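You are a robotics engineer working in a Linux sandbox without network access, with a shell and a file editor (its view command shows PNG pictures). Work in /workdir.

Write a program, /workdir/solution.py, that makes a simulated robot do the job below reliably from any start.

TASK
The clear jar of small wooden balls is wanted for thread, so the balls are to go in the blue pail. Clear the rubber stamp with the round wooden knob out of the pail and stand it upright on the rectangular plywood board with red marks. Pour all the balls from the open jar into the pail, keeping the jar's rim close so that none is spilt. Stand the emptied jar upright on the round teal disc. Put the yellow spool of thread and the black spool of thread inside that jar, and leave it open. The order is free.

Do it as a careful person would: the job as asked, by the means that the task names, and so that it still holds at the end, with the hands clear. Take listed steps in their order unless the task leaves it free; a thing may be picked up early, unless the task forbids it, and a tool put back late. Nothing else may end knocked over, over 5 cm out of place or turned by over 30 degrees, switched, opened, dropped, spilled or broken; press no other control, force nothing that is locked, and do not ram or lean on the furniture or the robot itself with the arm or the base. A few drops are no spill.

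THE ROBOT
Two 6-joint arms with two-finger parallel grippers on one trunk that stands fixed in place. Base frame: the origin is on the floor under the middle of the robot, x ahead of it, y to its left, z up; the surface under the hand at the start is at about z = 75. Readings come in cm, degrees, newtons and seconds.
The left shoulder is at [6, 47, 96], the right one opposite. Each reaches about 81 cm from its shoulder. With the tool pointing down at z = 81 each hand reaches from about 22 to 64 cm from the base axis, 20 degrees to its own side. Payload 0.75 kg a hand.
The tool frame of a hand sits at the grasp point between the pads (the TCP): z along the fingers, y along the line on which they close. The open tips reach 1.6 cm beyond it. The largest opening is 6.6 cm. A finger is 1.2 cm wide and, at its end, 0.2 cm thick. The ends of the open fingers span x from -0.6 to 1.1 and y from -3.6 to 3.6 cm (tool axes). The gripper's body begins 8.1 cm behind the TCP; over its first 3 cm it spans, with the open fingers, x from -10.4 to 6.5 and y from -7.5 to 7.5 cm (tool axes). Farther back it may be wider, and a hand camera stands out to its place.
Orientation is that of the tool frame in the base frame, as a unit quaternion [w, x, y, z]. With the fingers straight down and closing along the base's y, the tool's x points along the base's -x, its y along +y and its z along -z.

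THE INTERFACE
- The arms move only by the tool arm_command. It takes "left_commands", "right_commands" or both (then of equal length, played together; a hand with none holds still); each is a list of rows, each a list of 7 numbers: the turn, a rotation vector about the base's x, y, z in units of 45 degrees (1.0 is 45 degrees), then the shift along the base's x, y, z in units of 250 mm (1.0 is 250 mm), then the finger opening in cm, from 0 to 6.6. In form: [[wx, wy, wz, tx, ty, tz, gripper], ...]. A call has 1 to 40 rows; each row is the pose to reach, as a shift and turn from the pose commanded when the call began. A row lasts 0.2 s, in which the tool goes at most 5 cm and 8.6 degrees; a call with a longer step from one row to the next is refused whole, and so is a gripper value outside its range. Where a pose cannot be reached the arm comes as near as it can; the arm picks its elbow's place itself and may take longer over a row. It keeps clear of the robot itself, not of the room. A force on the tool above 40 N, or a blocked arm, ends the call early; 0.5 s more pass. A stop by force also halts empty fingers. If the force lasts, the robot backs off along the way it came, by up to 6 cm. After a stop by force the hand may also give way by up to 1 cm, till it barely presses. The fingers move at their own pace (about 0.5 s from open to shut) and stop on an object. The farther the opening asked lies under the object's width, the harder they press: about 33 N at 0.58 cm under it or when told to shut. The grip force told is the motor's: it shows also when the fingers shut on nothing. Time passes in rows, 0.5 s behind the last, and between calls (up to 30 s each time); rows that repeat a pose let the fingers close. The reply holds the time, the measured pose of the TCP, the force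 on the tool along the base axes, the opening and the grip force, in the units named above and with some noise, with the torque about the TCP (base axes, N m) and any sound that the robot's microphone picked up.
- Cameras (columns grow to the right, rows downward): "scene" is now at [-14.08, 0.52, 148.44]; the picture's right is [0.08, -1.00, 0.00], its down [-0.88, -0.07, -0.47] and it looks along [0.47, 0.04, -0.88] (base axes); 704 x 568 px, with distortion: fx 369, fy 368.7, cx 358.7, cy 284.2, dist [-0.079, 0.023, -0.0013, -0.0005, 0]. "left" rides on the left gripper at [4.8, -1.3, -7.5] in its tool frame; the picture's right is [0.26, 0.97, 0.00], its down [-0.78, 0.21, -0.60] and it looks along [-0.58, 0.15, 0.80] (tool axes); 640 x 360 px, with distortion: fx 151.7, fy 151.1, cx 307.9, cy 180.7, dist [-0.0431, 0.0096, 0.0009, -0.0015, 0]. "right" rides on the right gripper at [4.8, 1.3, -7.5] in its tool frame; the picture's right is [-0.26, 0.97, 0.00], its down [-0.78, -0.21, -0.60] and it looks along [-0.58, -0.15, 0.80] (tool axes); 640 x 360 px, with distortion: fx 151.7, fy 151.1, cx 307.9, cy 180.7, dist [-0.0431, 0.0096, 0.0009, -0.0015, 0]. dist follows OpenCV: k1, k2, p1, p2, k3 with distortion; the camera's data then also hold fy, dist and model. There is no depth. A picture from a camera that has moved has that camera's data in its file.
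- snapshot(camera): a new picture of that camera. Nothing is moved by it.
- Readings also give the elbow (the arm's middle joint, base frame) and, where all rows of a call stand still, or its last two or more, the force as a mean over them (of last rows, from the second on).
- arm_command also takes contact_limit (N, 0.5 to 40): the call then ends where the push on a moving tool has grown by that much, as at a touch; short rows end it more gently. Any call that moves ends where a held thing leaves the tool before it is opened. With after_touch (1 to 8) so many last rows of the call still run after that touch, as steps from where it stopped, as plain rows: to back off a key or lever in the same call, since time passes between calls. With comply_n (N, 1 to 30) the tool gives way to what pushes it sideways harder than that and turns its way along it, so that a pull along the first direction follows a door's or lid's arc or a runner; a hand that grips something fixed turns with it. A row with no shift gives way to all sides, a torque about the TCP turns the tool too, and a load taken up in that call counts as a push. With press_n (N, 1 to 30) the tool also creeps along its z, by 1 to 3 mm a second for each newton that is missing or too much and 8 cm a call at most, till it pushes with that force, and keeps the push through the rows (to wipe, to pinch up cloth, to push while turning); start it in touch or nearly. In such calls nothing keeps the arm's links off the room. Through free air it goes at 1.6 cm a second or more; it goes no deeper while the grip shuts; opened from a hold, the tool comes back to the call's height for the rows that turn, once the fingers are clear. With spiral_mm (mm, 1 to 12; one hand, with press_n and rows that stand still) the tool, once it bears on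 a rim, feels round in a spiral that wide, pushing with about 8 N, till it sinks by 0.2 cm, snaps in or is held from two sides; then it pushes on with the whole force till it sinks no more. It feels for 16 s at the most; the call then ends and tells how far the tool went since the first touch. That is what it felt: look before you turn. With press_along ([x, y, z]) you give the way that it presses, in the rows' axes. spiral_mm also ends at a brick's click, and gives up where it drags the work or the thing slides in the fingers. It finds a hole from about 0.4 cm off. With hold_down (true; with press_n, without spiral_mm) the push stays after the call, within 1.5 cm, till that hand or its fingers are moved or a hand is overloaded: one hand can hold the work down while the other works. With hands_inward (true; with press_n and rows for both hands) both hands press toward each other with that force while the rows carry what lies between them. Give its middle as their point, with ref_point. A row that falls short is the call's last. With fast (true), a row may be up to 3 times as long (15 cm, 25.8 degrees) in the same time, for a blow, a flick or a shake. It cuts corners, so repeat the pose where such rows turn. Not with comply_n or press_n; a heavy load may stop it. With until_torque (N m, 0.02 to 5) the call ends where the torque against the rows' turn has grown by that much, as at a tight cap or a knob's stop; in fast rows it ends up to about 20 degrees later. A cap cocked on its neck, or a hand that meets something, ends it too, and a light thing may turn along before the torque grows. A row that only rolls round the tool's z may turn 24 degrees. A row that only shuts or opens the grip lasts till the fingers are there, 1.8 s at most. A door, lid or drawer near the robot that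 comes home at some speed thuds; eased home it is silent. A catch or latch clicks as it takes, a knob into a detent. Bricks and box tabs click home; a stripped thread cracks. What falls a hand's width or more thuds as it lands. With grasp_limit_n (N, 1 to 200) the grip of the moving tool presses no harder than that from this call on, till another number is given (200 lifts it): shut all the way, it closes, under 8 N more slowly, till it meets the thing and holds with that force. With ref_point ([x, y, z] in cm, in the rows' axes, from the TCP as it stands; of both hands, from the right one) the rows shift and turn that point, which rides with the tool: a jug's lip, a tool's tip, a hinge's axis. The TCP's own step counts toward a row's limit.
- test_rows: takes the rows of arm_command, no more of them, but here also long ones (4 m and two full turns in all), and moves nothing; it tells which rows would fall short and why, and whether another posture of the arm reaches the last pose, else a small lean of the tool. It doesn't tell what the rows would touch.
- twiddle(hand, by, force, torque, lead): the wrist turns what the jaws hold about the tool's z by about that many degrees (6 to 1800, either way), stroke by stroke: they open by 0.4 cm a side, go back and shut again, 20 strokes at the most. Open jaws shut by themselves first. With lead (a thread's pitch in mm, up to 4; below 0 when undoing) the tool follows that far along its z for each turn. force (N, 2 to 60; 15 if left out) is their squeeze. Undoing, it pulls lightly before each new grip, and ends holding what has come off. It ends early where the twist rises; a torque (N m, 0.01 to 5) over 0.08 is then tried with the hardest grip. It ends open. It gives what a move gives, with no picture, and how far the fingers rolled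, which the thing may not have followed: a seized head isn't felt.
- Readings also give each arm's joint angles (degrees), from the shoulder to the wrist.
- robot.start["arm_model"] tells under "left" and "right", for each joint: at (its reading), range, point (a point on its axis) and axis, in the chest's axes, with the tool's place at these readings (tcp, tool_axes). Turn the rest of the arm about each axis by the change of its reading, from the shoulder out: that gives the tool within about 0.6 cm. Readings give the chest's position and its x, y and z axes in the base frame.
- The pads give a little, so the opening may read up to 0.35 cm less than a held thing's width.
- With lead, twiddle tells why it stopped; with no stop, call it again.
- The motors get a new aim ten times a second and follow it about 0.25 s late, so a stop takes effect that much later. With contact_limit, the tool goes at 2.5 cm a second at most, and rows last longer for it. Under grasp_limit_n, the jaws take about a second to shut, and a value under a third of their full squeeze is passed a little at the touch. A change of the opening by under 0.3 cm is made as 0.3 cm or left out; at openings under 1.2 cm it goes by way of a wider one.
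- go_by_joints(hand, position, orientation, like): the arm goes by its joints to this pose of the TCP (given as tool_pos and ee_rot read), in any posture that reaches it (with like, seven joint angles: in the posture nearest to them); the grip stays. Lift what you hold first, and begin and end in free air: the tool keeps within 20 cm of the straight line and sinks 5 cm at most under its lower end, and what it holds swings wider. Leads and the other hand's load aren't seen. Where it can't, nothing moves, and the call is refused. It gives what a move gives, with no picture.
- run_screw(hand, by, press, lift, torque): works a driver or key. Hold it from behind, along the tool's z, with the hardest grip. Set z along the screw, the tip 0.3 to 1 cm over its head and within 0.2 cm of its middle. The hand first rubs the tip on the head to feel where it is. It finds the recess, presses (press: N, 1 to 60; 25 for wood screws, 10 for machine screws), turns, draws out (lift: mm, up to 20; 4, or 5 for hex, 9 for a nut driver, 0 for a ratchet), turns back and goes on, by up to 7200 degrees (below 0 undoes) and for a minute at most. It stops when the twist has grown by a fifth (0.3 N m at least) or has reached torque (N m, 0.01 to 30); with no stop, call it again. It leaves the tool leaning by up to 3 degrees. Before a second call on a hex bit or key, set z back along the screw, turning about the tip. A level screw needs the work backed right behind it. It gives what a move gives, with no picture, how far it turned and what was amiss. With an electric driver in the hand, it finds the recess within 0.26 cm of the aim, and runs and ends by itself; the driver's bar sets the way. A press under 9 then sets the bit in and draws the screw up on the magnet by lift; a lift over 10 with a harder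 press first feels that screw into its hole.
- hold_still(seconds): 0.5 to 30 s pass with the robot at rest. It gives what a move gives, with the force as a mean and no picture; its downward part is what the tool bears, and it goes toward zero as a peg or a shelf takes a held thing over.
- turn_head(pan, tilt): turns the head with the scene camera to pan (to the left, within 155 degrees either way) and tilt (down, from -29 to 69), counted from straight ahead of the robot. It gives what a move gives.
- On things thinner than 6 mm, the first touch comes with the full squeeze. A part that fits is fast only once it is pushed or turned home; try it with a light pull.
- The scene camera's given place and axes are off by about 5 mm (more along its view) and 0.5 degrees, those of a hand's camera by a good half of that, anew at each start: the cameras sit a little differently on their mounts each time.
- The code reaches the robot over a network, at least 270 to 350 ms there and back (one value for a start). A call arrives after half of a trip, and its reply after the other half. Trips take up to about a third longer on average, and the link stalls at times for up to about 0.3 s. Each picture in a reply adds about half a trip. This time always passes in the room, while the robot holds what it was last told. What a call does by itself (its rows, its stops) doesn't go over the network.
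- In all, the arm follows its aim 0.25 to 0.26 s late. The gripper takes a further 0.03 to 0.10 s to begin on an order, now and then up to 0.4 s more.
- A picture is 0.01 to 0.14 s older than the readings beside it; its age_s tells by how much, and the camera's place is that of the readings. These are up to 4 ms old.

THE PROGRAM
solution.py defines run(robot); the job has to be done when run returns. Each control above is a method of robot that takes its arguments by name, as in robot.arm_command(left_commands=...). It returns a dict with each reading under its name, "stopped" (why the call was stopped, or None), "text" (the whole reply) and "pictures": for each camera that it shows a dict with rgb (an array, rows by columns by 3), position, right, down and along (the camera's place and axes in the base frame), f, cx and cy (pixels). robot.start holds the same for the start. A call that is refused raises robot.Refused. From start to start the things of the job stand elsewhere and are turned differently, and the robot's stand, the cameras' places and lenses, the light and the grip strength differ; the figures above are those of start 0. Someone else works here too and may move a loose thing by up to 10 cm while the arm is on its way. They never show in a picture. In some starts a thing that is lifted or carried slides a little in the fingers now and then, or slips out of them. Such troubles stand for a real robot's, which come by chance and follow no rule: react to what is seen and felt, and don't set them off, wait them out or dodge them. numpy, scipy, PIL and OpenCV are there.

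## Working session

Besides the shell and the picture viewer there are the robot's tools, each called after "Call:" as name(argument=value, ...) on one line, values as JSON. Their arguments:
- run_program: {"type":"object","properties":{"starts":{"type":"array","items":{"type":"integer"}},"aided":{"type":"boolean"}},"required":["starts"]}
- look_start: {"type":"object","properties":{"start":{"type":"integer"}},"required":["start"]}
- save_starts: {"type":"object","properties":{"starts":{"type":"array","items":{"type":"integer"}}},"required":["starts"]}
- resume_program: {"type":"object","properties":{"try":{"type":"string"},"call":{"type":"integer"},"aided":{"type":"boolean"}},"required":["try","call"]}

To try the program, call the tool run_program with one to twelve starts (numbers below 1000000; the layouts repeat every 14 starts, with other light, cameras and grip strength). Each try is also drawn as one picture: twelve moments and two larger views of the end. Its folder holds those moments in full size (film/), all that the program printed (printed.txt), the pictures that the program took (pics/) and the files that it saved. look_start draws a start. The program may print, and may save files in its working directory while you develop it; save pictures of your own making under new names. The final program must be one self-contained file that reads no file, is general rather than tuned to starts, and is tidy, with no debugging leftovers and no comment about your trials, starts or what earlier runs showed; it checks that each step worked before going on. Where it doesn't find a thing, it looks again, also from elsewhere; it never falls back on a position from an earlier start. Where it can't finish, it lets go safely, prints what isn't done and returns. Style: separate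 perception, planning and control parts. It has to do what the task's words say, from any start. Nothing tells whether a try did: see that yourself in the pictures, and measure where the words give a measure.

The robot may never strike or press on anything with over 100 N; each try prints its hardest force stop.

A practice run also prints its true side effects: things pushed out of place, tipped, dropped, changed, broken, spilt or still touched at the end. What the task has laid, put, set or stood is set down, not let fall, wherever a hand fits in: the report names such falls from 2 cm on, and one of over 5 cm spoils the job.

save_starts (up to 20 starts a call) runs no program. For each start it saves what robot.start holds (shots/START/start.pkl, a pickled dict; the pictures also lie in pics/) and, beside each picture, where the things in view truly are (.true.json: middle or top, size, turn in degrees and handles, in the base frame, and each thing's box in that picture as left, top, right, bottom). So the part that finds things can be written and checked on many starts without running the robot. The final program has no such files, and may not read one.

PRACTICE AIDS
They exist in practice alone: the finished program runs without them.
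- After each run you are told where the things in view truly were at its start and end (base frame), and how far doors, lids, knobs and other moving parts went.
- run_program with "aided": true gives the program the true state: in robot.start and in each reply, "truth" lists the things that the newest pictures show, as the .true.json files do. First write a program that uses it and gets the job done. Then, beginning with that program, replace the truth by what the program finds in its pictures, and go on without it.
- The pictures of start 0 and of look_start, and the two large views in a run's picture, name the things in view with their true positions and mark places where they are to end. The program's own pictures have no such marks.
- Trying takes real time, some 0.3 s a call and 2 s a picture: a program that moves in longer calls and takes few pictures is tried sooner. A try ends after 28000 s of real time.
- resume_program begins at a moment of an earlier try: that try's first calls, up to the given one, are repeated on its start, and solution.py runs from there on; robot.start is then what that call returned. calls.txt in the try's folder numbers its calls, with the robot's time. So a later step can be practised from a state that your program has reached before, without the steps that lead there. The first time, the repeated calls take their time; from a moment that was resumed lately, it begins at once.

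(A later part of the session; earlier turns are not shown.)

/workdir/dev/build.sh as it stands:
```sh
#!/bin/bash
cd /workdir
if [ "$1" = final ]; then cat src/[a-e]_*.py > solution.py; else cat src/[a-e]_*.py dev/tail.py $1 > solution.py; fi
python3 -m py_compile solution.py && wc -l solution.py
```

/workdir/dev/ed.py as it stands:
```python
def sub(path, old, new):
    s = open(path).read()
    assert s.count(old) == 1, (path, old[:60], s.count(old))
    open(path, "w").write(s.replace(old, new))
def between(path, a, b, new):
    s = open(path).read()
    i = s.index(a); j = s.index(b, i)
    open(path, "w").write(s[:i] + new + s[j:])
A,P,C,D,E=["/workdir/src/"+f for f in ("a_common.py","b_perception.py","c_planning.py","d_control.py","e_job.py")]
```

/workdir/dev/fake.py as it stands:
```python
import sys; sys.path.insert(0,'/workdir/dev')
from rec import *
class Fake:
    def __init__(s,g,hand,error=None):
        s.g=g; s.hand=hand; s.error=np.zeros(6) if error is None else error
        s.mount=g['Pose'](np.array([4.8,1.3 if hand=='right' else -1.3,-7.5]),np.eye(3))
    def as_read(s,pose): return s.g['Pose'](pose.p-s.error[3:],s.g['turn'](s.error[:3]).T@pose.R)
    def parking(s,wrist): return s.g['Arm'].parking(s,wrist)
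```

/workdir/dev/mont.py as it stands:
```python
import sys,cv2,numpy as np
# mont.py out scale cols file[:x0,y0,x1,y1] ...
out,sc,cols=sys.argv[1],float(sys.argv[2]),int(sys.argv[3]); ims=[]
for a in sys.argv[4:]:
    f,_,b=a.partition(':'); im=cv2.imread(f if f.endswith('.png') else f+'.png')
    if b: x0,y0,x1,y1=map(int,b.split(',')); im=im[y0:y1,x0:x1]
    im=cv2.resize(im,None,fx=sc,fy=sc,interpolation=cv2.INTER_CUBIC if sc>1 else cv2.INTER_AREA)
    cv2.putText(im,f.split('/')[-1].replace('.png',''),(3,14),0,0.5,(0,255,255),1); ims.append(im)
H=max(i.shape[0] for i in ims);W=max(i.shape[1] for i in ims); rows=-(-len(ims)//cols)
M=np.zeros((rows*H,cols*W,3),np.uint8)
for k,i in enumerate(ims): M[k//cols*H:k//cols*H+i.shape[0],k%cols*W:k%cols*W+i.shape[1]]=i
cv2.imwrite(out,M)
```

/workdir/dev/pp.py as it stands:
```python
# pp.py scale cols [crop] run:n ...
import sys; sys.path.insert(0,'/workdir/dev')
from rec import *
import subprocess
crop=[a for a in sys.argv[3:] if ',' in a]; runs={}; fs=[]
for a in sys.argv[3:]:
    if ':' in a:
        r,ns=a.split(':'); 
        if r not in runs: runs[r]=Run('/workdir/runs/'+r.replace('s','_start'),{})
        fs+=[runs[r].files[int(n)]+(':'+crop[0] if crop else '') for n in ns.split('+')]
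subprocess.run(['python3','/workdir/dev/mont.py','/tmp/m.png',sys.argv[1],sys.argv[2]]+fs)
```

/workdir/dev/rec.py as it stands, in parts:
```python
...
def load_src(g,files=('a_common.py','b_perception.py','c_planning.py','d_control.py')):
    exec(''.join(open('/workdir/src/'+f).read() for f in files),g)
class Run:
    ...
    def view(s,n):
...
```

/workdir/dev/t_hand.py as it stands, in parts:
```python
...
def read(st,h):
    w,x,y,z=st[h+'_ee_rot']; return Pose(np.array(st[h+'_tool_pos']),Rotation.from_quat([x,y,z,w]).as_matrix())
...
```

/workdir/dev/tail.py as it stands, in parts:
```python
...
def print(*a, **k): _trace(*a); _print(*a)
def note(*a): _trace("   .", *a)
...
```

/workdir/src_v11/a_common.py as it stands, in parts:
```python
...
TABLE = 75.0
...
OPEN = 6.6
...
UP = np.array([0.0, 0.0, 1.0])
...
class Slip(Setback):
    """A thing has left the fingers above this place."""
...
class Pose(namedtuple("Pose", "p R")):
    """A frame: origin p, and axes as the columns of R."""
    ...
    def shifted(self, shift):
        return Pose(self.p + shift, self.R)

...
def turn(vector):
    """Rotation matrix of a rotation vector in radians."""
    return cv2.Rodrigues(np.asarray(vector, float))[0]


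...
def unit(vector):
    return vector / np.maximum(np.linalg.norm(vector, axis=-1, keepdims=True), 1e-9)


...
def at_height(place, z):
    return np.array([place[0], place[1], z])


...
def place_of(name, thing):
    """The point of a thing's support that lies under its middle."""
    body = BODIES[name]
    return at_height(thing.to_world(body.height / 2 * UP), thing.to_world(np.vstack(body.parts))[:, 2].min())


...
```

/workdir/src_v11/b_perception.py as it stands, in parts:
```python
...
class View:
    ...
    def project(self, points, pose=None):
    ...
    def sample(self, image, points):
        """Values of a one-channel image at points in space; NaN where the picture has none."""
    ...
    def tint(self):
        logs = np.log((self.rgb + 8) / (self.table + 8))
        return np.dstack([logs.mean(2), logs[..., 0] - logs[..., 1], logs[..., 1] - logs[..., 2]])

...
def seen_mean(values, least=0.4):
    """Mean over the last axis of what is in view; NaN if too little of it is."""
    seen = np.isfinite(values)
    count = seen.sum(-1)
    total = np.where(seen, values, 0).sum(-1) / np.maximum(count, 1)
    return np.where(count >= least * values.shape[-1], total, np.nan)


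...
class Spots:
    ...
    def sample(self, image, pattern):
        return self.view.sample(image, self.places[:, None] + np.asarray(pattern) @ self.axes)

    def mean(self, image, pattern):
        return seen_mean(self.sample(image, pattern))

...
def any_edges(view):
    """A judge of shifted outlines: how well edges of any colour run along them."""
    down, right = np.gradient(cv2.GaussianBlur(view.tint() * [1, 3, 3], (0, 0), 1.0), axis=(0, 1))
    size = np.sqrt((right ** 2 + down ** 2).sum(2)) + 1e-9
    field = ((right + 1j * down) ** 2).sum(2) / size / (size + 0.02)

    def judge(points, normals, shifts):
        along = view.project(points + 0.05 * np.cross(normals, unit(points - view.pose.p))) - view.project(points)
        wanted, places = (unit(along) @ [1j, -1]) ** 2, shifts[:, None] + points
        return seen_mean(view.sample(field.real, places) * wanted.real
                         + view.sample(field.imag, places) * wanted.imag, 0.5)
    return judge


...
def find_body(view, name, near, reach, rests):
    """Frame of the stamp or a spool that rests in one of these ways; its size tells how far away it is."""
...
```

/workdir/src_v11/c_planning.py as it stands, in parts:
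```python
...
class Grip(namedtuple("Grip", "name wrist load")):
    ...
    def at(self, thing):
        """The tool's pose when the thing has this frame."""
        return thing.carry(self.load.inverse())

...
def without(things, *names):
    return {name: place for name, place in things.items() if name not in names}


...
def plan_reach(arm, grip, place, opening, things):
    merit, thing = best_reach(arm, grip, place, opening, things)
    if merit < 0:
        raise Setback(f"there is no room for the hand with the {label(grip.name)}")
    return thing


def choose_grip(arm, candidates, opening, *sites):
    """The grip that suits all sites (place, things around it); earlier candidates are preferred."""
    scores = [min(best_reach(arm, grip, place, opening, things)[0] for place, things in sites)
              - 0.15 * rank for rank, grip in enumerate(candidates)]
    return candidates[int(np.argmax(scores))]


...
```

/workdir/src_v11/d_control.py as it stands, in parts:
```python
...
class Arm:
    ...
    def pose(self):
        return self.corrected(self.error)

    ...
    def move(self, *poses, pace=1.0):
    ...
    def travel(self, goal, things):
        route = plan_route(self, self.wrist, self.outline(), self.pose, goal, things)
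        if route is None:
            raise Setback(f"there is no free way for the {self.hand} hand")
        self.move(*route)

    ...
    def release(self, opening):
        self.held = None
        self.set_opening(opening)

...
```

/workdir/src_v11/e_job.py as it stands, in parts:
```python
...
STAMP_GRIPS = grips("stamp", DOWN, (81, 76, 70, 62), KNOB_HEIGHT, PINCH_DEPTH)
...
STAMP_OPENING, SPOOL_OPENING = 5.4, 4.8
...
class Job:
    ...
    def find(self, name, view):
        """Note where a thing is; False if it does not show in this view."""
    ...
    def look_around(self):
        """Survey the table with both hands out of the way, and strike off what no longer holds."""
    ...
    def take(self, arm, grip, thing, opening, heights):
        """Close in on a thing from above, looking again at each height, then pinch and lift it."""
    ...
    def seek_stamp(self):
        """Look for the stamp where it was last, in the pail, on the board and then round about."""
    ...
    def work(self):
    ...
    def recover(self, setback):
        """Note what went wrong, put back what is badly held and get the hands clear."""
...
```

```bash
cd /workdir && python3 dev/pp.py 1.2 2 016s35:25+34+37+45
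```

```text
(no output)
```

View /tmp/m.png

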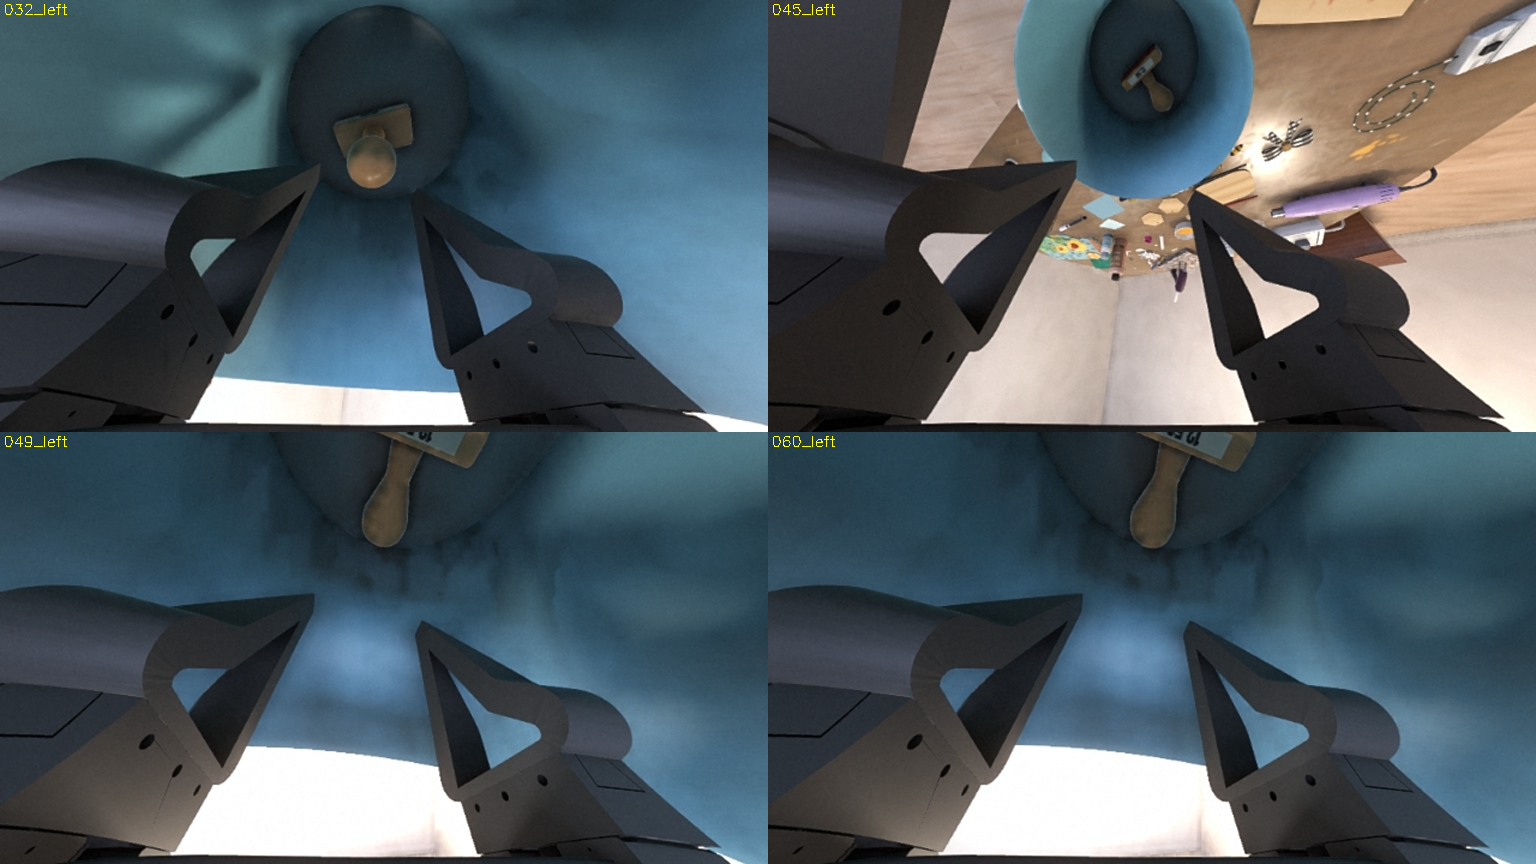

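```bash
cd /workdir && for f in runs/0{08,09,10,11,12,13,14,15,16}_*/trace.txt; do grep -B1 -E "left the tool" $f | grep -v '^--' | paste - - | sed -E 's/ t[0-9]+ / /g; s/; the commanded.*//; s/F\[[^]]*\]//g; s/ +/ /g' | sed "s|^|${f:5:11} |" | cut -c1-250; done; echo; grep -h "slid in" -B3 runs/01[056]*/trace.txt | cut -c1-170
```

```text
009_start0/ #62 attempt/empty_jar/pour r 3 rows d[ 0.78 -0.86 0.2 ] g0.0 -> [ 34.67 3.98 103.4 ] w4.41	#63 empty_jar/stand_jar/travel r 14 rows d[ 1.04 -24.62 -16.69] g0.0 -> [ 35.7 -21.03 97.02] w0.0 stopped in row 12 (right hand): the held thing le
009_start8/ Setback: the stamp slipped out of the fingers.	#18 attempt/retreat/withdraw l 3 rows d[0. 0. 5.] g0.0 -> [41.71 7.1 86.71] w0.0 stopped in row 1 (left hand): the held thing left the tool
009_start8/ Setback: the left hand was stopped (stopped in row 1 (left hand): the held thing left the tool
010_start14 #16 clear_stamp/take_stamp/withdraw l 3 rows d[0. 0. 5.] g0.0 -> [32.74 3.11 85.79] w3.17	#17 clear_stamp/stand_stamp/travel l 15 rows d[ 6.17 21.24 8.41] g0.0 -> [32.92 3. 86.86] w0.0 stopped in row 1 (left hand): the held thing left the
010_start19 #14 clear_stamp/take_stamp/look snapshot left	#15 clear_stamp/take_stamp/withdraw l 3 rows d[0. 0. 5.] g0.0 -> [40.74 8.55 85.13] w0.0 stopped in row 3 (left hand): the held thing left the tool
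012_start0/ #15 clear_stamp/take/withdraw l 4 rows d[0. 0. 6.75] g0.0 -> [32.72 3.35 86.79] w2.97	#16 clear_stamp/stand_stamp/travel l 15 rows d[ 4.44 21.72 6.97] g0.0 -> [ 33.22 2.7 100.09] w0.0 stopped in row 5 (left hand): the held thing left the 
013_start0/ #13 take/grasp/set_opening l 2 rows d[0. 0. 0.] g0.0 -> [31.48 2.67 81.77] w2.91	#14 raise_up/take/withdraw l 5 rows d[0. 0. 7.18] g0.0 -> [31.01 3.38 86.5 ] w0.0 stopped in row 5 (left hand): the held thing left the tool
015_start23 #15 take/grasp/set_opening l 2 rows d[0. 0. 0.] g0.0 -> [46.89 6.5 82.63] w2.98	#16 clear_stamp/take/withdraw l 4 rows d[0. 0. 6.66] g0.0 -> [46.51 7.01 86.27] w0.0 stopped in row 4 (left hand): the held thing left the tool
016_start35 #12 take/grasp/set_opening l 2 rows d[0. 0. 0.] g0.0 -> [36.33 11.84 82.64] w3.0	#13 clear_stamp/take/withdraw l 4 rows d[0. 0. 6.45] g0.0 -> [35.99 12.26 87.02] w0.0 stopped in row 4 (left hand): the held thing left the tool
016_start35 #27 take/grasp/set_opening l 2 rows d[0. 0. 0.] g0.0 -> [35.67 12.03 82.96] w2.97	#28 clear_stamp/take/withdraw l 4 rows d[0. 0. 6.53] g0.0 -> [35.25 12.53 87.39] w0.0 stopped in row 4 (left hand): the held thing left the tool
016_start46 #14 take/grasp/set_opening l 2 rows d[0. 0. 0.] g0.0 -> [39.11 16.53 82.98] w2.99	#15 clear_stamp/take/withdraw l 4 rows d[0. 0. 6.45] g0.0 -> [38.48 17. 87.43] w0.0 stopped in row 4 (left hand): the held thing left the tool

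#49 t94 take_jar/grasp/set_opening r 2 rows d[0. 0. 0.] g0.0 -> [ 49.73 -34.62  80.26] F[-3. -2.  8.] w5.34
#50 t95 empty_jar/take_jar/withdraw r 3 rows d[0. 0. 5.] g0.0 -> [ 49.75 -34.62  83.89] F[ 10.   2. -13.] w5.41
#51 t96 take_jar/withdraw/check_hold r hold_still -> [ 49.67 -34.56  84.01] F[  8.   1. -14.] w4.62
Setback: the jar has slid in the fingers.grep: runs/008_*/trace.txt: No such file or directory
```

```bash
cd /workdir && ls dev && cat > dev/t_partial.py <<'EOF'
import sys; sys.path.insert(0,'/workdir/dev')
from fake import *
load_src(globals())
from multiprocessing import Pool
old_edges=any_edges
def new_edges(view):
    down, right = np.gradient(cv2.GaussianBlur(view.tint() * [1, 3, 3], (0, 0), 1.0), axis=(0, 1))
    size = np.sqrt((right ** 2 + down ** 2).sum(2)) + 1e-9
    field = ((right + 1j * down) ** 2).sum(2) / size / (size + 0.02)
    def judge(points, normals, shifts):
        along = view.project(points + 0.05 * np.cross(normals, unit(points - view.pose.p))) - view.project(points)
        wanted, places = (unit(along) @ [1j, -1]) ** 2, shifts[:, None] + points
        fit = view.sample(field.real, places) * wanted.real + view.sample(field.imag, places) * wanted.imag
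        return np.nan_to_num(fit, nan=0.3).mean(-1)
    return judge
def one(job):
    global any_edges
    path,n=job; r=Run(path,globals()); v=r.view(n)
    tr=open(path+'/trace.txt').read()
    i=tr.index(f'\n#{n} ')
    prev=re.findall(r"sight stamp .*?\(array\(\[(.*?)\]\), [-\d]+, \((\d+), (\d+)\)\)",tr[:i])
    if not prev or 'sight stamp' not in tr[i:i+400]: return ''
    near=np.array(prev[-1][0].split(','),float); near[2]=75.4; rest=(int(prev[-1][1]),int(prev[-1][2]))
    out=f'{path[-11:]} #{n} {rest}'
    for any_edges in (old_edges,new_edges):
        t=find_body(v,'stamp',near,2.5,[rest]); out+=f" | {v.score:.2f} {None if t is None else (place_of('stamp',t)-near).round(2)}"
    return out
jobs=[]
for path in sorted(glob.glob('/workdir/runs/01[356]_start*')):
    r=Run(path,globals()); ns=[n for n in r.find('take/look') if r.views[n]['hand']=='left']
    jobs+=[(path,n) for n in (ns[:8] if path[-2:] in('35','23','t0','46') else ns[1:2])]
with Pool(2) as p:
    for o in p.map(one,jobs): print(o)
EOF
python3 dev/t_partial.py
```

```text
build.sh
draw.py
ed.py
fake.py
geo.py
mont.py
pics.py
pp.py
probe_lib.py
rec.py
reg.py
t_fulljar.py
t_hand.py
t_jarz.py
t_near.py
t_plan.py
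t_room.py
t_scene.py
tail.py
x_tip.py
/013_start0 #9 (109, 90) | 0.29 None | 0.28 None
/013_start0 #11 (109, 90) | 0.53 [ 1.79  0.53 -1.2 ] | 0.53 [ 1.79  0.53 -1.2 ]
/013_start0 #25 (109, 90) | 0.38 None | 0.38 None
/013_start0 #28 (109, 90) | 0.52 [ 2.1   0.58 -0.8 ] | 0.52 [ 2.1   0.58 -0.8 ]
/013_start0 #60 (109, 90) | 0.33 None | 0.33 None
/013_start0 #62 (109, 90) | 0.38 None | 0.38 None
/013_start0 #90 (0, 0) | 0.26 None | 0.26 None
/013_start0 #93 (0, 0) | 0.30 None | 0.30 None
015_start22 #9 (0, 0) | 0.79 [0. 0. 0.] | 0.79 [0. 0. 0.]
015_start23 #9 (0, 0) | 0.81 [ 0.19 -0.15 -0.4 ] | 0.81 [ 0.19 -0.15 -0.4 ]
015_start23 #12 (0, 0) | 0.79 [ 0.02  0.08 -0.2 ] | 0.79 [ 0.02  0.08 -0.2 ]
015_start23 #26 (0, 0) | 0.82 [ 0.38 -0.08 -0.8 ] | 0.82 [ 0.38 -0.08 -0.8 ]
015_start23 #29 (0, 0) | 0.77 [-0.39  0.    0.  ] | 0.77 [-0.39  0.    0.  ]
015_start24 #10 (0, 0) | 0.80 [ 0.23  0.02 -0.4 ] | 0.80 [ 0.23  0.02 -0.4 ]
015_start25 #12 (0, 0) | 0.78 [-0.32  0.07  0.  ] | 0.78 [-0.32  0.07  0.  ]
015_start26 #11 (0, 0) | 0.79 [0.05 0.   0.2 ] | 0.79 [0.05 0.   0.2 ]
015_start27 #11 (0, 0) | 0.80 [ 0.07 -0.08 -0.2 ] | 0.80 [ 0.07 -0.08 -0.2 ]
015_start28 #10 (0, 0) | 0.78 [ 0.16  0.04 -0.2 ] | 0.78 [ 0.16  0.04 -0.2 ]
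015_start29 #11 (0, 0) | 0.78 [-0.01  0.19 -0.2 ] | 0.78 [-0.01  0.19 -0.2 ]
015_start30 #11 (0, 0) | 0.80 [0.14 0.   0.  ] | 0.80 [0.14 0.   0.  ]
015_start31 #11 (0, 0) | 0.79 [ 0.15  0.05 -0.4 ] | 0.79 [ 0.15  0.05 -0.4 ]
015_start32 #10 (0, 0) | 0.79 [-0.15  0.09 -0.2 ] | 0.79 [-0.15  0.09 -0.2 ]
015_start33 #12 (0, 0) | 0.77 [-0.25  0.07  0.  ] | 0.77 [-0.25  0.07  0.  ]
016_start34 #12 (0, 0) | 0.75 [ 0.02 -0.12 -0.6 ] | 0.75 [ 0.02 -0.12 -0.6 ]
016_start35 #8 (0, 0) | 0.81 [ 0.23  0.05 -0.4 ] | 0.81 [ 0.23  0.05 -0.4 ]
016_start35 #10 (0, 0) | 0.78 [ 0.15  0.01 -0.2 ] | 0.78 [ 0.15  0.01 -0.2 ]
016_start35 #22 (0, 0) | 0.81 [-0.05  0.04  0.2 ] | 0.81 [-0.05  0.04  0.2 ]
016_start35 #25 (0, 0) | 0.80 [-0.17  0.24  0.4 ] | 0.80 [-0.17  0.24  0.4 ]
016_start35 #37 (90, 0) | 0.37 None | 0.59 [-0.61 -0.11  0.  ]
016_start35 #45 (90, 0) | 0.37 None | 0.60 [-0.54 -0.1   0.  ]
016_start35 #53 (90, 0) | 0.38 None | 0.59 [-0.65  0.08  0.2 ]
016_start35 #61 (90, 0) | 0.38 None | 0.59 [-0.69  0.03  0.6 ]
016_start36 #10 (0, 0) | 0.79 [ 0.16  0.07 -0.4 ] | 0.79 [ 0.16  0.07 -0.4 ]
016_start37 #12 (0, 0) | 0.75 [-0.18  0.    0.  ] | 0.75 [-0.18  0.    0.  ]
016_start38 #12 (0, 0) | 0.75 [-0.03  0.07  0.  ] | 0.75 [-0.03  0.07  0.  ]
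016_start39 #12 (0, 0) | 0.81 [-0.12 -0.11 -0.4 ] | 0.81 [-0.12 -0.11 -0.4 ]
016_start40 #11 (0, 0) | 0.76 [0.14 0.   0.  ] | 0.76 [0.14 0.   0.  ]
016_start41 #12 (0, 0) | 0.81 [ 0.08 -0.08 -0.2 ] | 0.81 [ 0.08 -0.08 -0.2 ]
016_start42 #12 (0, 0) | 0.77 [0.11 0.07 0.  ] | 0.77 [0.11 0.07 0.  ]
016_start43 #12 (0, 0) | 0.81 [0.   0.07 0.  ] | 0.81 [0.   0.07 0.  ]
016_start44 #10 (0, 0) | 0.79 [ 0.06 -0.06 -0.4 ] | 0.79 [ 0.06 -0.06 -0.4 ]
016_start46 #9 (0, 0) | 0.82 [-0.08 -0.21 -0.2 ] | 0.82 [-0.08 -0.21 -0.2 ]
016_start46 #12 (0, 0) | 0.77 [-0.23 -0.06  0.4 ] | 0.77 [-0.23 -0.06  0.4 ]
016_start46 #23 (0, 0) | 0.82 [ 0.23 -0.2  -1.  ] | 0.82 [ 0.23 -0.2  -1.  ]
016_start46 #25 (0, 0) | 0.76 [-0.19 -0.01  0.2 ] | 0.76 [-0.19 -0.01  0.2 ]
```

```bash
cd /workdir && cat > /tmp/e2.py <<'EOF'
import sys; sys.path.insert(0,'/workdir/dev')
from ed import *
sub(P,'''        return seen_mean(view.sample(field.real, places) * wanted.real
                         + view.sample(field.imag, places) * wanted.imag, 0.5)
''','''        fit = view.sample(field.real, places) * wanted.real + view.sample(field.imag, places) * wanted.imag
        return np.nan_to_num(fit, nan=0.3).mean(-1)
''')
sub(P,'''    """A judge of shifted outlines: how well edges of any colour run along them."""''','''    """A judge of shifted outlines: how well edges of any colour run along them; unseen parts count as chance."""''')
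EOF
python3 /tmp/e2.py; cat > dev/x_drop.py <<'EOF'

def _run(robot):
    job = Job(robot); arm = job.left
    job.look_around()
    rng = np.random.default_rng(int(abs(job.things["pail"][0] * 1000000)) % 100000)
    try:
        stamp, view = job.seek_stamp(); others = without(job.things, "stamp")
        grip = choose_grip(arm, STAMP_GRIPS, STAMP_OPENING, (stamp.p, others))
        job.take(arm, grip, plan_reach(arm, grip, stamp.p, STAMP_OPENING, others), STAMP_OPENING, (9.0, 3.2))
        where = rng.choice(["pail", "pail", "pail", "high", "way", "board"])
        p = arm.pose
        if where == "high": arm.move(p.shifted(rng.uniform(4, 10) * UP))
        if where in ("way", "board"):
            goal = plan_reach(arm, arm.held, job.things["board"], OPEN, job.things)
            pose = arm.held.at(goal).shifted(rng.uniform(9, 16) * UP)
            if where == "way": pose = Pose(at_height(pose.p + 0.25 * (job.things["pail"] - job.things["board"]), 101), pose.R)
            arm.travel(pose, job.things)
        p = arm.pose; a = rng.uniform(0, 2 * np.pi)
        arm.move(Pose(p.p + UP, turn(np.radians(rng.uniform(14, 20)) * np.array([np.cos(a), np.sin(a), 0])) @ p.R))
        note("drop", where, arm.pose.p)
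        arm.release(OPEN)
        job.recover(Slip("stamp", at_height(arm.pose.p, TABLE)))
    except Setback as s:
        job.recover(s)
    step = job.next_step
    job.next_step = lambda: (None, None) if "stamp" in job.done else step()
    job.work()
    print("stamp done" if "stamp" in job.done else "STAMP NOT DONE")
EOF
dev/build.sh dev/x_drop.py
```

```text
1787 solution.py
```

Call:
run_program(starts=[0,1,2,3,4,5,6,7,9,11,12,13], aided=true)

```text
start 0: the program ran to its end; ended at 251 s after 126 calls; force stops 0; side effects: none; picture: runs/017_start0/film.png
truly, at the start (base frame, cm): price stamp middle [33.3, 2.9, 79.3], turned 14.0 degrees; plywood offcut middle [38.2, 24.9, 75.3], turned -58.0 degrees; craft ball jar middle [44.6, -37.4, 79.0], turned 88.0 degrees; slop pail middle [33.3, 2.9, 83.5], turned 14.0 degrees; teal wooden round middle [40.1, -15.0, 75.2], turned 83.0 degrees; thread spool middle [29.7, -14.0, 77.1], turned 68.0 degrees; thread spool middle [37.5, -30.6, 77.1], turned -92.0 degrees; craft ball jar lid middle [35.0, -38.0, 75.6], turned -90.0 degrees
truly, at the end (base frame, cm): price stamp middle [36.7, 24.7, 79.5], turned 6.0 degrees; plywood offcut middle [38.1, 25.0, 75.3], turned -58.0 degrees; craft ball jar middle [44.6, -37.4, 79.0], turned 88.0 degrees; slop pail middle [33.2, 2.8, 83.5], turned 14.0 degrees; teal wooden round middle [40.1, -15.0, 75.2], turned 83.0 degrees; thread spool middle [29.7, -14.0, 77.1], turned 68.0 degrees; thread spool middle [37.5, -30.6, 77.1], turned -92.0 degrees; craft ball jar lid middle [35.0, -38.0, 75.6], turned -90.0 degrees; battery box lid middle [52.3, 45.5, 76.9], turned to -0.0 degrees (shut 0.0, open 150.0); fairy light switch middle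 [52.2, 41.6, 77.0], slid to 0.0 (shut 0.0, open 0.6); fairy light battery box middle [52.5, 44.7, 75.9], turned -90.0 degrees; white marker cap middle [53.2, -41.3, 75.8], turned 2.0 degrees; white paint marker middle [53.0, -35.9, 75.7], turned 2.0 degrees
truly, parts that move: battery box lid turns from 0 (shut) to 150 (open) degrees: -0 at the start, -0 to -0 on the way, -0 at the end; fairy light switch slides from 0 (shut) to 6 (open) mm: 0 at the start, 0 to 0 on the way, 0 at the end; heat tool switch slides from 0 (shut) to 6 (open) mm: 0 at the start, 0 to 0 on the way, 0 at the end
Setback: the stamp slipped out of the fingers.
Setback: the stamp slipped out of the fingers.
stamp done
calls 126 real 524 s cpu 57 s

start 1: the program ran to its end; ended at 326 s after 164 calls; force stops 0; side effects: none; picture: runs/017_start1/film.png
truly, at the start (base frame, cm): price stamp middle [41.7, 8.9, 79.3], turned 4.0 degrees; plywood offcut middle [43.2, 33.9, 75.3], turned 38.0 degrees; craft ball jar middle [54.5, -20.1, 79.0], turned -83.0 degrees; slop pail middle [41.7, 8.9, 83.5], turned 4.0 degrees; teal wooden round middle [45.5, -8.3, 75.2], turned -1.0 degrees; thread spool middle [37.4, -8.0, 77.1], turned -150.0 degrees; thread spool middle [41.5, -21.0, 77.1], turned 27.0 degrees
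truly, at the end (base frame, cm): price stamp middle [43.3, 34.6, 79.5], turned -10.0 degrees; plywood offcut middle [43.2, 33.9, 75.3], turned 38.0 degrees; craft ball jar middle [54.5, -20.1, 79.0], turned -83.0 degrees; slop pail middle [40.7, 9.3, 83.5], turned 2.0 degrees; teal wooden round middle [45.5, -8.3, 75.2], turned -1.0 degrees; thread spool middle [37.4, -8.0, 77.1], turned -150.0 degrees; thread spool middle [41.5, -21.0, 77.1], turned 27.0 degrees; craft ball jar lid middle [45.0, -28.0, 75.6], turned -90.0 degrees
truly, parts that move: battery box lid turns from 0 (shut) to 150 (open) degrees: -0 at the start, -0 to -0 on the way, -0 at the end; fairy light switch slides from 0 (shut) to 6 (open) mm: 0 at the start, 0 to 0 on the way, 0 at the end
Setback: the stamp slipped out of the fingers.
Setback: there is no free way for the left hand.
Setback: the stamp is no longer where it was.
stamp done
calls 164 real 672 s cpu 72 s

start 2: the program ran to its end; ended at 636 s after 221 calls; force stops 1, the hardest at 56 N; side effects: stamp tipped; picture: runs/017_start2/film.png
truly, at the start (base frame, cm): price stamp middle [36.5, 9.1, 79.3], turned -74.0 degrees; plywood offcut middle [45.9, 34.3, 75.3], turned 127.0 degrees; craft ball jar middle [48.3, -33.0, 79.0], turned -158.0 degrees; slop pail middle [36.5, 9.1, 83.5], turned -74.0 degrees; teal wooden round middle [33.9, -10.7, 75.2], turned 93.0 degrees; thread spool middle [37.8, -22.3, 77.1], turned 25.0 degrees; thread spool middle [49.8, -24.1, 77.1], turned 44.0 degrees
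truly, at the end (base frame, cm): price stamp middle [38.5, 44.9, 76.6], turned -13.0 degrees; plywood offcut middle [45.9, 34.3, 75.3], turned 127.0 degrees; craft ball jar middle [48.3, -33.0, 79.0], turned -158.0 degrees; slop pail middle [36.6, 9.0, 83.5], turned -73.0 degrees; teal wooden round middle [33.9, -10.7, 75.2], turned 93.0 degrees; thread spool middle [37.8, -22.3, 77.1], turned 25.0 degrees; thread spool middle [49.8, -24.1, 77.1], turned 44.0 degrees; black paint marker middle [56.5, -1.4, 75.7], turned 3.0 degrees; gold paint marker middle [58.9, 0.6, 75.7], turned -3.0 degrees; wooden bee middle [56.5, 11.5, 75.3], turned 10.0 degrees; gold marker cap middle [58.6, -4.8, 75.8], turned -3.0 degrees; black marker cap middle [56.8, -6.8, 75.8], turned 3.0 degrees; round paint brush middle [62.1, 12.5, 75.4], turned 1.0 degrees; wooden bee middle [59.0, 16.0, 75.3], turned -140.0 degrees; bare hexagon tag middle [66.5, 1.5, 75.2], turned -110.0 degrees; wooden bee middle [57.5, 20.5, 75.3], turned -60.0 degrees
truly, parts that move: battery box lid turns from 0 (shut) to 150 (open) degrees: -0 at the start, -0 to -0 on the way, -0 at the end; fairy light switch slides from 0 (shut) to 6 (open) mm: 0 at the start, 0 to 0 on the way, 0 at the end
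Setback: the stamp slipped out of the fingers.
Setback: the left hand was stopped (stopped in row 1 (left hand): the force on the tool passed its limit at 56 N (the readings are from after the stop); the commanded pose is now the measured one).
Setback: the stamp is not to be seen.
Setback: the stamp is not to be seen.
Setback: the stamp is not to be seen.
Setback: the stamp is not to be seen.
Setback: the stamp is not to be seen.
Setback: the stamp is not to be seen.
Setback: the stamp is not to be seen.
Setback: the stamp is not to be seen.
Setback: the stamp is not to be seen.
STAMP NOT DONE
calls 221 real 1220 s cpu 301 s

start 3: the program ran to its end; ended at 223 s after 117 calls; force stops 0; side effects: none; picture: runs/017_start3/film.png
truly, at the start (base frame, cm): price stamp middle [42.0, 2.0, 79.3], turned -90.0 degrees; plywood offcut middle [37.7, 22.4, 75.3], turned 75.0 degrees; craft ball jar middle [46.7, -28.1, 79.0], turned 77.0 degrees; slop pail middle [42.0, 2.0, 83.5], turned -90.0 degrees; teal wooden round middle [46.0, -16.7, 75.2], turned -176.0 degrees; thread spool middle [29.4, -18.0, 77.1], turned 17.0 degrees; thread spool middle [33.5, -32.8, 77.1], turned 171.0 degrees
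truly, at the end (base frame, cm): price stamp middle [37.7, 21.5, 79.5], turned 141.0 degrees; plywood offcut middle [37.9, 22.2, 75.3], turned 74.0 degrees; craft ball jar middle [46.7, -28.1, 79.0], turned 77.0 degrees; slop pail middle [42.2, 2.3, 83.5], turned -88.0 degrees; teal wooden round middle [46.0, -16.7, 75.2], turned -176.0 degrees; thread spool middle [29.4, -18.0, 77.1], turned 17.0 degrees; thread spool middle [33.5, -32.8, 77.1], turned 171.0 degrees; craft ball jar lid middle [40.0, -38.0, 75.6], turned -90.0 degrees; battery box lid middle [57.3, 45.5, 76.9], turned to -0.0 degrees (shut 0.0, open 150.0); fairy light switch middle [57.2, 41.6, 77.0], slid to 0.0 (shut 0.0, open 0.6)
truly, parts that move: battery box lid turns from 0 (shut) to 150 (open) degrees: -0 at the start, -0 to -0 on the way, -0 at the end; fairy light switch slides from 0 (shut) to 6 (open) mm: 0 at the start, 0 to 0 on the way, 0 at the end
Setback: the stamp slipped out of the fingers.
stamp done
calls 117 real 461 s cpu 42 s

start 4: the program ran to its end; ended at 113 s after 52 calls; force stops 0; side effects: none; picture: runs/017_start4/film.png
truly, at the start (base frame, cm): price stamp middle [39.2, 17.2, 79.3], turned -85.0 degrees; plywood offcut middle [35.0, 40.4, 75.3], turned 52.0 degrees; craft ball jar middle [48.4, -17.0, 79.0], turned 175.0 degrees; slop pail middle [39.2, 17.2, 83.5], turned -85.0 degrees; teal wooden round middle [43.2, -6.6, 75.2], turned 88.0 degrees; thread spool middle [30.9, -10.1, 77.1], turned -15.0 degrees; thread spool middle [40.8, -18.5, 77.1], turned 53.0 degrees
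truly, at the end (base frame, cm): price stamp middle [34.4, 40.5, 79.5], turned -115.0 degrees; plywood offcut middle [35.0, 40.4, 75.3], turned 52.0 degrees; craft ball jar middle [48.4, -17.0, 79.0], turned 175.0 degrees; slop pail middle [39.0, 17.4, 83.5], turned -85.0 degrees; teal wooden round middle [43.2, -6.6, 75.2], turned 88.0 degrees; thread spool middle [30.9, -10.1, 77.1], turned -15.0 degrees; thread spool middle [40.8, -18.5, 77.1], turned 53.0 degrees; craft ball jar lid middle [40.0, -28.0, 75.6], turned -90.0 degrees; battery box lid middle [57.3, 55.5, 76.9], turned to -0.0 degrees (shut 0.0, open 150.0)
truly, parts that move: battery box lid turns from 0 (shut) to 150 (open) degrees: -0 at the start, -0 to -0 on the way, -0 at the end
Setback: the stamp slipped out of the fingers.
stamp done
calls 52 real 247 s cpu 31 s

start 5: the program ran to its end; ended at 117 s after 56 calls; force stops 0; side effects: none; picture: runs/017_start5/film.png
truly, at the start (base frame, cm): price stamp middle [40.6, 7.9, 79.3], turned 88.0 degrees; plywood offcut middle [46.5, 35.1, 75.3], turned -88.0 degrees; craft ball jar middle [54.6, -21.9, 79.0], turned -44.0 degrees; slop pail middle [40.6, 7.9, 83.5], turned 88.0 degrees; teal wooden round middle [50.9, -10.2, 75.2], turned -27.0 degrees; thread spool middle [39.8, -6.6, 77.1], turned -151.0 degrees; thread spool middle [35.3, -17.9, 77.1], turned 76.0 degrees
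truly, at the end (base frame, cm): price stamp middle [46.5, 34.9, 79.5], turned -179.0 degrees; plywood offcut middle [46.6, 35.1, 75.3], turned -88.0 degrees; craft ball jar middle [54.6, -21.9, 79.0], turned -44.0 degrees; slop pail middle [40.3, 7.9, 83.5], turned 89.0 degrees; teal wooden round middle [50.9, -10.2, 75.2], turned -27.0 degrees; thread spool middle [39.8, -6.6, 77.1], turned -151.0 degrees; thread spool middle [35.3, -17.9, 77.1], turned 76.0 degrees; craft ball jar lid middle [45.0, -28.0, 75.6], turned -90.0 degrees
truly, parts that move: battery box lid turns from 0 (shut) to 150 (open) degrees: -0 at the start, -0 to -0 on the way, -0 at the end
Setback: the stamp slipped out of the fingers.
stamp done
calls 56 real 270 s cpu 30 s

start 6: the program ran to its end; ended at 114 s after 57 calls; force stops 0; side effects: none; picture: runs/017_start6/film.png
truly, at the start (base frame, cm): price stamp middle [36.0, 17.5, 79.3], turned -94.0 degrees; plywood offcut middle [35.7, 35.8, 75.3], turned -174.0 degrees; craft ball jar middle [49.1, -22.6, 79.0], turned -131.0 degrees; slop pail middle [36.0, 17.5, 83.5], turned -94.0 degrees; teal wooden round middle [44.4, -10.2, 75.2], turned -164.0 degrees; thread spool middle [30.4, -10.5, 77.1], turned -176.0 degrees; thread spool middle [38.3, -23.2, 77.1], turned -80.0 degrees
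truly, at the end (base frame, cm): price stamp middle [35.7, 35.8, 79.5], turned -76.0 degrees; plywood offcut middle [35.7, 35.8, 75.3], turned -174.0 degrees; craft ball jar middle [49.1, -22.6, 79.0], turned -131.0 degrees; slop pail middle [36.0, 17.6, 83.5], turned -94.0 degrees; teal wooden round middle [44.4, -10.2, 75.2], turned -164.0 degrees; thread spool middle [30.4, -10.5, 77.1], turned -176.0 degrees; thread spool middle [38.3, -23.2, 77.1], turned -80.0 degrees; craft ball jar lid middle [40.0, -33.0, 75.6], turned -90.0 degrees; battery box lid middle [57.3, 50.5, 76.9], turned to -0.0 degrees (shut 0.0, open 150.0); fairy light battery box middle [57.5, 49.7, 75.9], turned -90.0 degrees
truly, parts that move: battery box lid turns from 0 (shut) to 150 (open) degrees: -0 at the start, -0 to -0 on the way, -0 at the end; fairy light switch slides from 0 (shut) to 6 (open) mm: 0 at the start, 0 to 0 on the way, 0 at the end
Setback: the stamp slipped out of the fingers.
stamp done
calls 57 real 261 s cpu 29 s

start 7: the program ran to its end; ended at 322 s after 109 calls; force stops 0; side effects: stamp tipped; stamp was dropped, not set down; picture: runs/017_start7/film.png
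truly, at the start (base frame, cm): price stamp middle [36.5, 12.2, 79.3], turned -106.0 degrees; plywood offcut middle [41.0, 35.1, 75.3], turned 57.0 degrees; craft ball jar middle [50.2, -34.0, 79.0], turned -2.0 degrees; slop pail middle [36.5, 12.2, 83.5], turned -106.0 degrees; teal wooden round middle [40.3, -12.4, 75.2], turned -113.0 degrees; thread spool middle [29.2, -4.3, 77.1], turned -128.0 degrees; thread spool middle [33.7, -23.3, 77.1], turned -141.0 degrees; craft ball jar lid middle [40.0, -33.0, 75.6], turned -90.0 degrees
truly, at the end (base frame, cm): price stamp middle [41.2, 11.9, 78.7], turned -114.0 degrees; plywood offcut middle [41.0, 35.1, 75.3], turned 57.0 degrees; craft ball jar middle [50.2, -34.0, 79.0], turned -2.0 degrees; slop pail middle [36.6, 12.6, 83.5], turned -106.0 degrees; teal wooden round middle [40.3, -12.4, 75.2], turned -113.0 degrees; thread spool middle [29.2, -4.3, 77.1], turned -128.0 degrees; thread spool middle [33.7, -23.3, 77.1], turned -141.0 degrees; black paint marker middle [56.5, -1.4, 75.7], turned 3.0 degrees; gold paint marker middle [58.9, 0.6, 75.7], turned -3.0 degrees; round paint brush middle [62.1, 12.5, 75.4], turned 1.0 degrees; gold marker cap middle [58.6, -4.8, 75.8], turned -3.0 degrees; black marker cap middle [56.8, -6.8, 75.8], turned 3.0 degrees; wired gingham bow middle [59.3, 28.3, 75.6], turned -85.0 degrees; wooden plaque middle [67.5, 15.0, 75.3], turned -86.0 degrees; bare hexagon tag middle [66.5, 1.5, 75.2], turned -110.0 degrees; flat paint brush middle [73.6, 12.5, 75.4], turned 0.0 degrees
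truly, parts that move: battery box lid turns from 0 (shut) to 150 (open) degrees: -0 at the start, -0 to -0 on the way, -0 at the end
Setback: the stamp slipped out of the fingers.
Setback: the stamp is no longer where it was.
Setback: the stamp is no longer where it was.
Setback: the stamp is no longer where it was.
Setback: the stamp is no longer where it was.
Setback: the stamp is no longer where it was.
Setback: the stamp is no longer where it was.
Setback: the stamp is no longer where it was.
Setback: the stamp is no longer where it was.
Setback: the stamp is no longer where it was.
Setback: the stamp is no longer where it was.
STAMP NOT DONE
calls 109 real 609 s cpu 118 s

start 9: the program ran to its end; ended at 450 s after 206 calls; force stops 0; side effects: stamp tipped; picture: runs/017_start9/film.png
truly, at the start (base frame, cm): price stamp middle [47.0, 7.0, 79.3], turned -90.0 degrees; plywood offcut middle [45.6, 31.6, 75.3], turned 59.0 degrees; craft ball jar middle [52.6, -23.4, 79.0], turned -174.0 degrees; slop pail middle [47.0, 7.0, 83.5], turned -90.0 degrees; teal wooden round middle [49.8, -12.1, 75.2], turned -95.0 degrees; thread spool middle [37.1, -21.9, 77.1], turned 11.0 degrees; thread spool middle [39.5, -12.2, 77.1], turned -77.0 degrees
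truly, at the end (base frame, cm): price stamp middle [33.6, 22.4, 76.5], turned -50.0 degrees; plywood offcut middle [45.7, 31.5, 75.3], turned 60.0 degrees; craft ball jar middle [52.6, -23.4, 79.0], turned -174.0 degrees; slop pail middle [47.0, 7.1, 83.5], turned -90.0 degrees; teal wooden round middle [49.8, -12.1, 75.2], turned -95.0 degrees; thread spool middle [37.1, -21.9, 77.1], turned 11.0 degrees; thread spool middle [39.5, -12.2, 77.1], turned -77.0 degrees; wooden bee middle [62.5, 20.5, 75.3], turned -60.0 degrees; wooden bee middle [61.5, 11.5, 75.3], turned 10.0 degrees; wooden bee middle [64.0, 16.0, 75.3], turned -140.0 degrees; wired gingham bow middle [64.3, 28.3, 75.6], turned -85.0 degrees; black paint marker middle [61.5, -1.4, 75.7], turned 3.0 degrees; round paint brush middle [67.1, 12.5, 75.4], turned 1.0 degrees; gold paint marker middle [63.9, 0.6, 75.7], turned -3.0 degrees; craft ball jar lid middle [45.0, -33.0, 75.6], turned -90.0 degrees; fairy light string middle [66.5, 42.2, 75.2]
truly, parts that move: battery box lid turns from 0 (shut) to 150 (open) degrees: -0 at the start, -0 to -0 on the way, -0 at the end; fairy light switch slides from 0 (shut) to 6 (open) mm: 0 at the start, 0 to 0 on the way, 0 at the end
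Setback: the stamp slipped out of the fingers.
Setback: the stamp is no longer where it was.
Setback: the left hand does not get to its place.
Setback: the left hand does not get to its place.
Setback: the left hand does not get to its place.
Setback: the left hand does not get to its place.
Setback: the left hand does not get to its place.
Setback: the left hand does not get to its place.
Setback: the left hand does not get to its place.
Setback: the left hand does not get to its place.
Setback: the left hand does not get to its place.
STAMP NOT DONE
calls 206 real 811 s cpu 86 s

start 11: the program ran to its end; ended at 229 s after 110 calls; force stops 0; side effects: none; picture: runs/017_start11/film.png
truly, at the start (base frame, cm): price stamp middle [47.0, 12.0, 79.3], turned -90.0 degrees; plywood offcut middle [51.1, 41.6, 75.3], turned 86.0 degrees; craft ball jar middle [50.9, -19.8, 79.0], turned 106.0 degrees; slop pail middle [47.0, 12.0, 83.5], turned -90.0 degrees; teal wooden round middle [47.8, -4.8, 75.2], turned 173.0 degrees; thread spool middle [35.2, -10.0, 77.1], turned 11.0 degrees; thread spool middle [44.0, -17.7, 77.1], turned -132.0 degrees
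truly, at the end (base frame, cm): price stamp middle [50.8, 41.1, 79.5], turned 169.0 degrees; plywood offcut middle [51.1, 41.6, 75.3], turned 86.0 degrees; craft ball jar middle [50.9, -19.8, 79.0], turned 106.0 degrees; slop pail middle [46.6, 12.0, 83.5], turned -92.0 degrees; teal wooden round middle [47.8, -4.8, 75.2], turned 173.0 degrees; thread spool middle [35.2, -10.0, 77.1], turned 11.0 degrees; thread spool middle [44.0, -17.7, 77.1], turned -132.0 degrees; craft ball jar lid middle [45.0, -28.0, 75.6], turned -90.0 degrees
truly, parts that move: battery box lid turns from 0 (shut) to 150 (open) degrees: -0 at the start, -0 to -0 on the way, -0 at the end; fairy light switch slides from 0 (shut) to 6 (open) mm: 0 at the start, 0 to 0 on the way, 0 at the end
Setback: the stamp slipped out of the fingers.
stamp done
calls 110 real 478 s cpu 44 s

start 12: the program ran to its end; ended at 219 s after 114 calls; force stops 0; side effects: none; picture: runs/017_start12/film.png
truly, at the start (base frame, cm): price stamp middle [39.7, 5.1, 79.3], turned 38.0 degrees; plywood offcut middle [34.9, 28.7, 75.3], turned -35.0 degrees; craft ball jar middle [49.2, -35.2, 79.0], turned -94.0 degrees; slop pail middle [39.7, 5.1, 83.5], turned 38.0 degrees; teal wooden round middle [47.6, -19.0, 75.2], turned -91.0 degrees; thread spool middle [38.8, -12.9, 77.1], turned 142.0 degrees; thread spool middle [34.6, -25.1, 77.1], turned -60.0 degrees
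truly, at the end (base frame, cm): price stamp middle [34.8, 28.8, 79.5], turned 125.0 degrees; plywood offcut middle [34.9, 28.7, 75.3], turned -35.0 degrees; craft ball jar middle [49.2, -35.2, 79.0], turned -94.0 degrees; slop pail middle [39.5, 5.2, 83.5], turned 37.0 degrees; teal wooden round middle [47.6, -19.0, 75.2], turned -91.0 degrees; thread spool middle [38.8, -12.9, 77.1], turned 142.0 degrees; thread spool middle [34.6, -25.1, 77.1], turned -60.0 degrees; craft ball jar lid middle [40.0, -38.0, 75.6], turned -90.0 degrees; battery box lid middle [57.3, 45.5, 76.9], turned to -0.0 degrees (shut 0.0, open 150.0)
truly, parts that move: battery box lid turns from 0 (shut) to 150 (open) degrees: -0 at the start, -0 to -0 on the way, -0 at the end
Setback: the stamp slipped out of the fingers.
stamp done
calls 114 real 447 s cpu 43 s

start 13: the program ran to its end; ended at 290 s after 148 calls; force stops 0; side effects: none; picture: runs/017_start13/film.png
truly, at the start (base frame, cm): price stamp middle [32.6, 2.5, 79.3], turned 99.0 degrees; plywood offcut middle [40.6, 24.0, 75.3], turned 55.0 degrees; craft ball jar middle [45.4, -39.3, 79.0], turned -83.0 degrees; slop pail middle [32.6, 2.5, 83.5], turned 99.0 degrees; teal wooden round middle [42.2, -22.9, 75.2], turned 24.0 degrees; thread spool middle [29.4, -17.2, 77.1], turned 34.0 degrees; thread spool middle [28.8, -31.9, 77.1], turned 11.0 degrees; craft ball jar lid middle [35.0, -38.0, 75.6], turned -90.0 degrees
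truly, at the end (base frame, cm): price stamp middle [40.9, 23.8, 79.5], turned 142.0 degrees; plywood offcut middle [41.0, 23.8, 75.3], turned 55.0 degrees; craft ball jar middle [45.4, -39.3, 79.0], turned -83.0 degrees; slop pail middle [32.6, 2.4, 83.5], turned 98.0 degrees; teal wooden round middle [42.2, -22.9, 75.2], turned 24.0 degrees; thread spool middle [29.4, -17.2, 77.1], turned 34.0 degrees; thread spool middle [28.8, -31.9, 77.1], turned 11.0 degrees; craft ball jar lid middle [35.0, -38.0, 75.6], turned -90.0 degrees; battery box lid middle [52.3, 45.5, 76.9], turned to -0.0 degrees (shut 0.0, open 150.0); fairy light switch middle [52.2, 41.6, 77.0], slid to 0.0 (shut 0.0, open 0.6); fairy light battery box middle [52.5, 44.7, 75.9], turned -90.0 degrees; white marker cap middle [53.2, -41.3, 75.8], turned 2.0 degrees; white paint marker middle [53.0, -35.9, 75.7], turned 2.0 degrees
truly, parts that move: battery box lid turns from 0 (shut) to 150 (open) degrees: -0 at the start, -0 to -0 on the way, -0 at the end; fairy light switch slides from 0 (shut) to 6 (open) mm: 0 at the start, 0 to 0 on the way, 0 at the end
Setback: the stamp slipped out of the fingers.
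Setback: the stamp is no longer where it was.
stamp done
calls 148 real 580 s cpu 64 s
```

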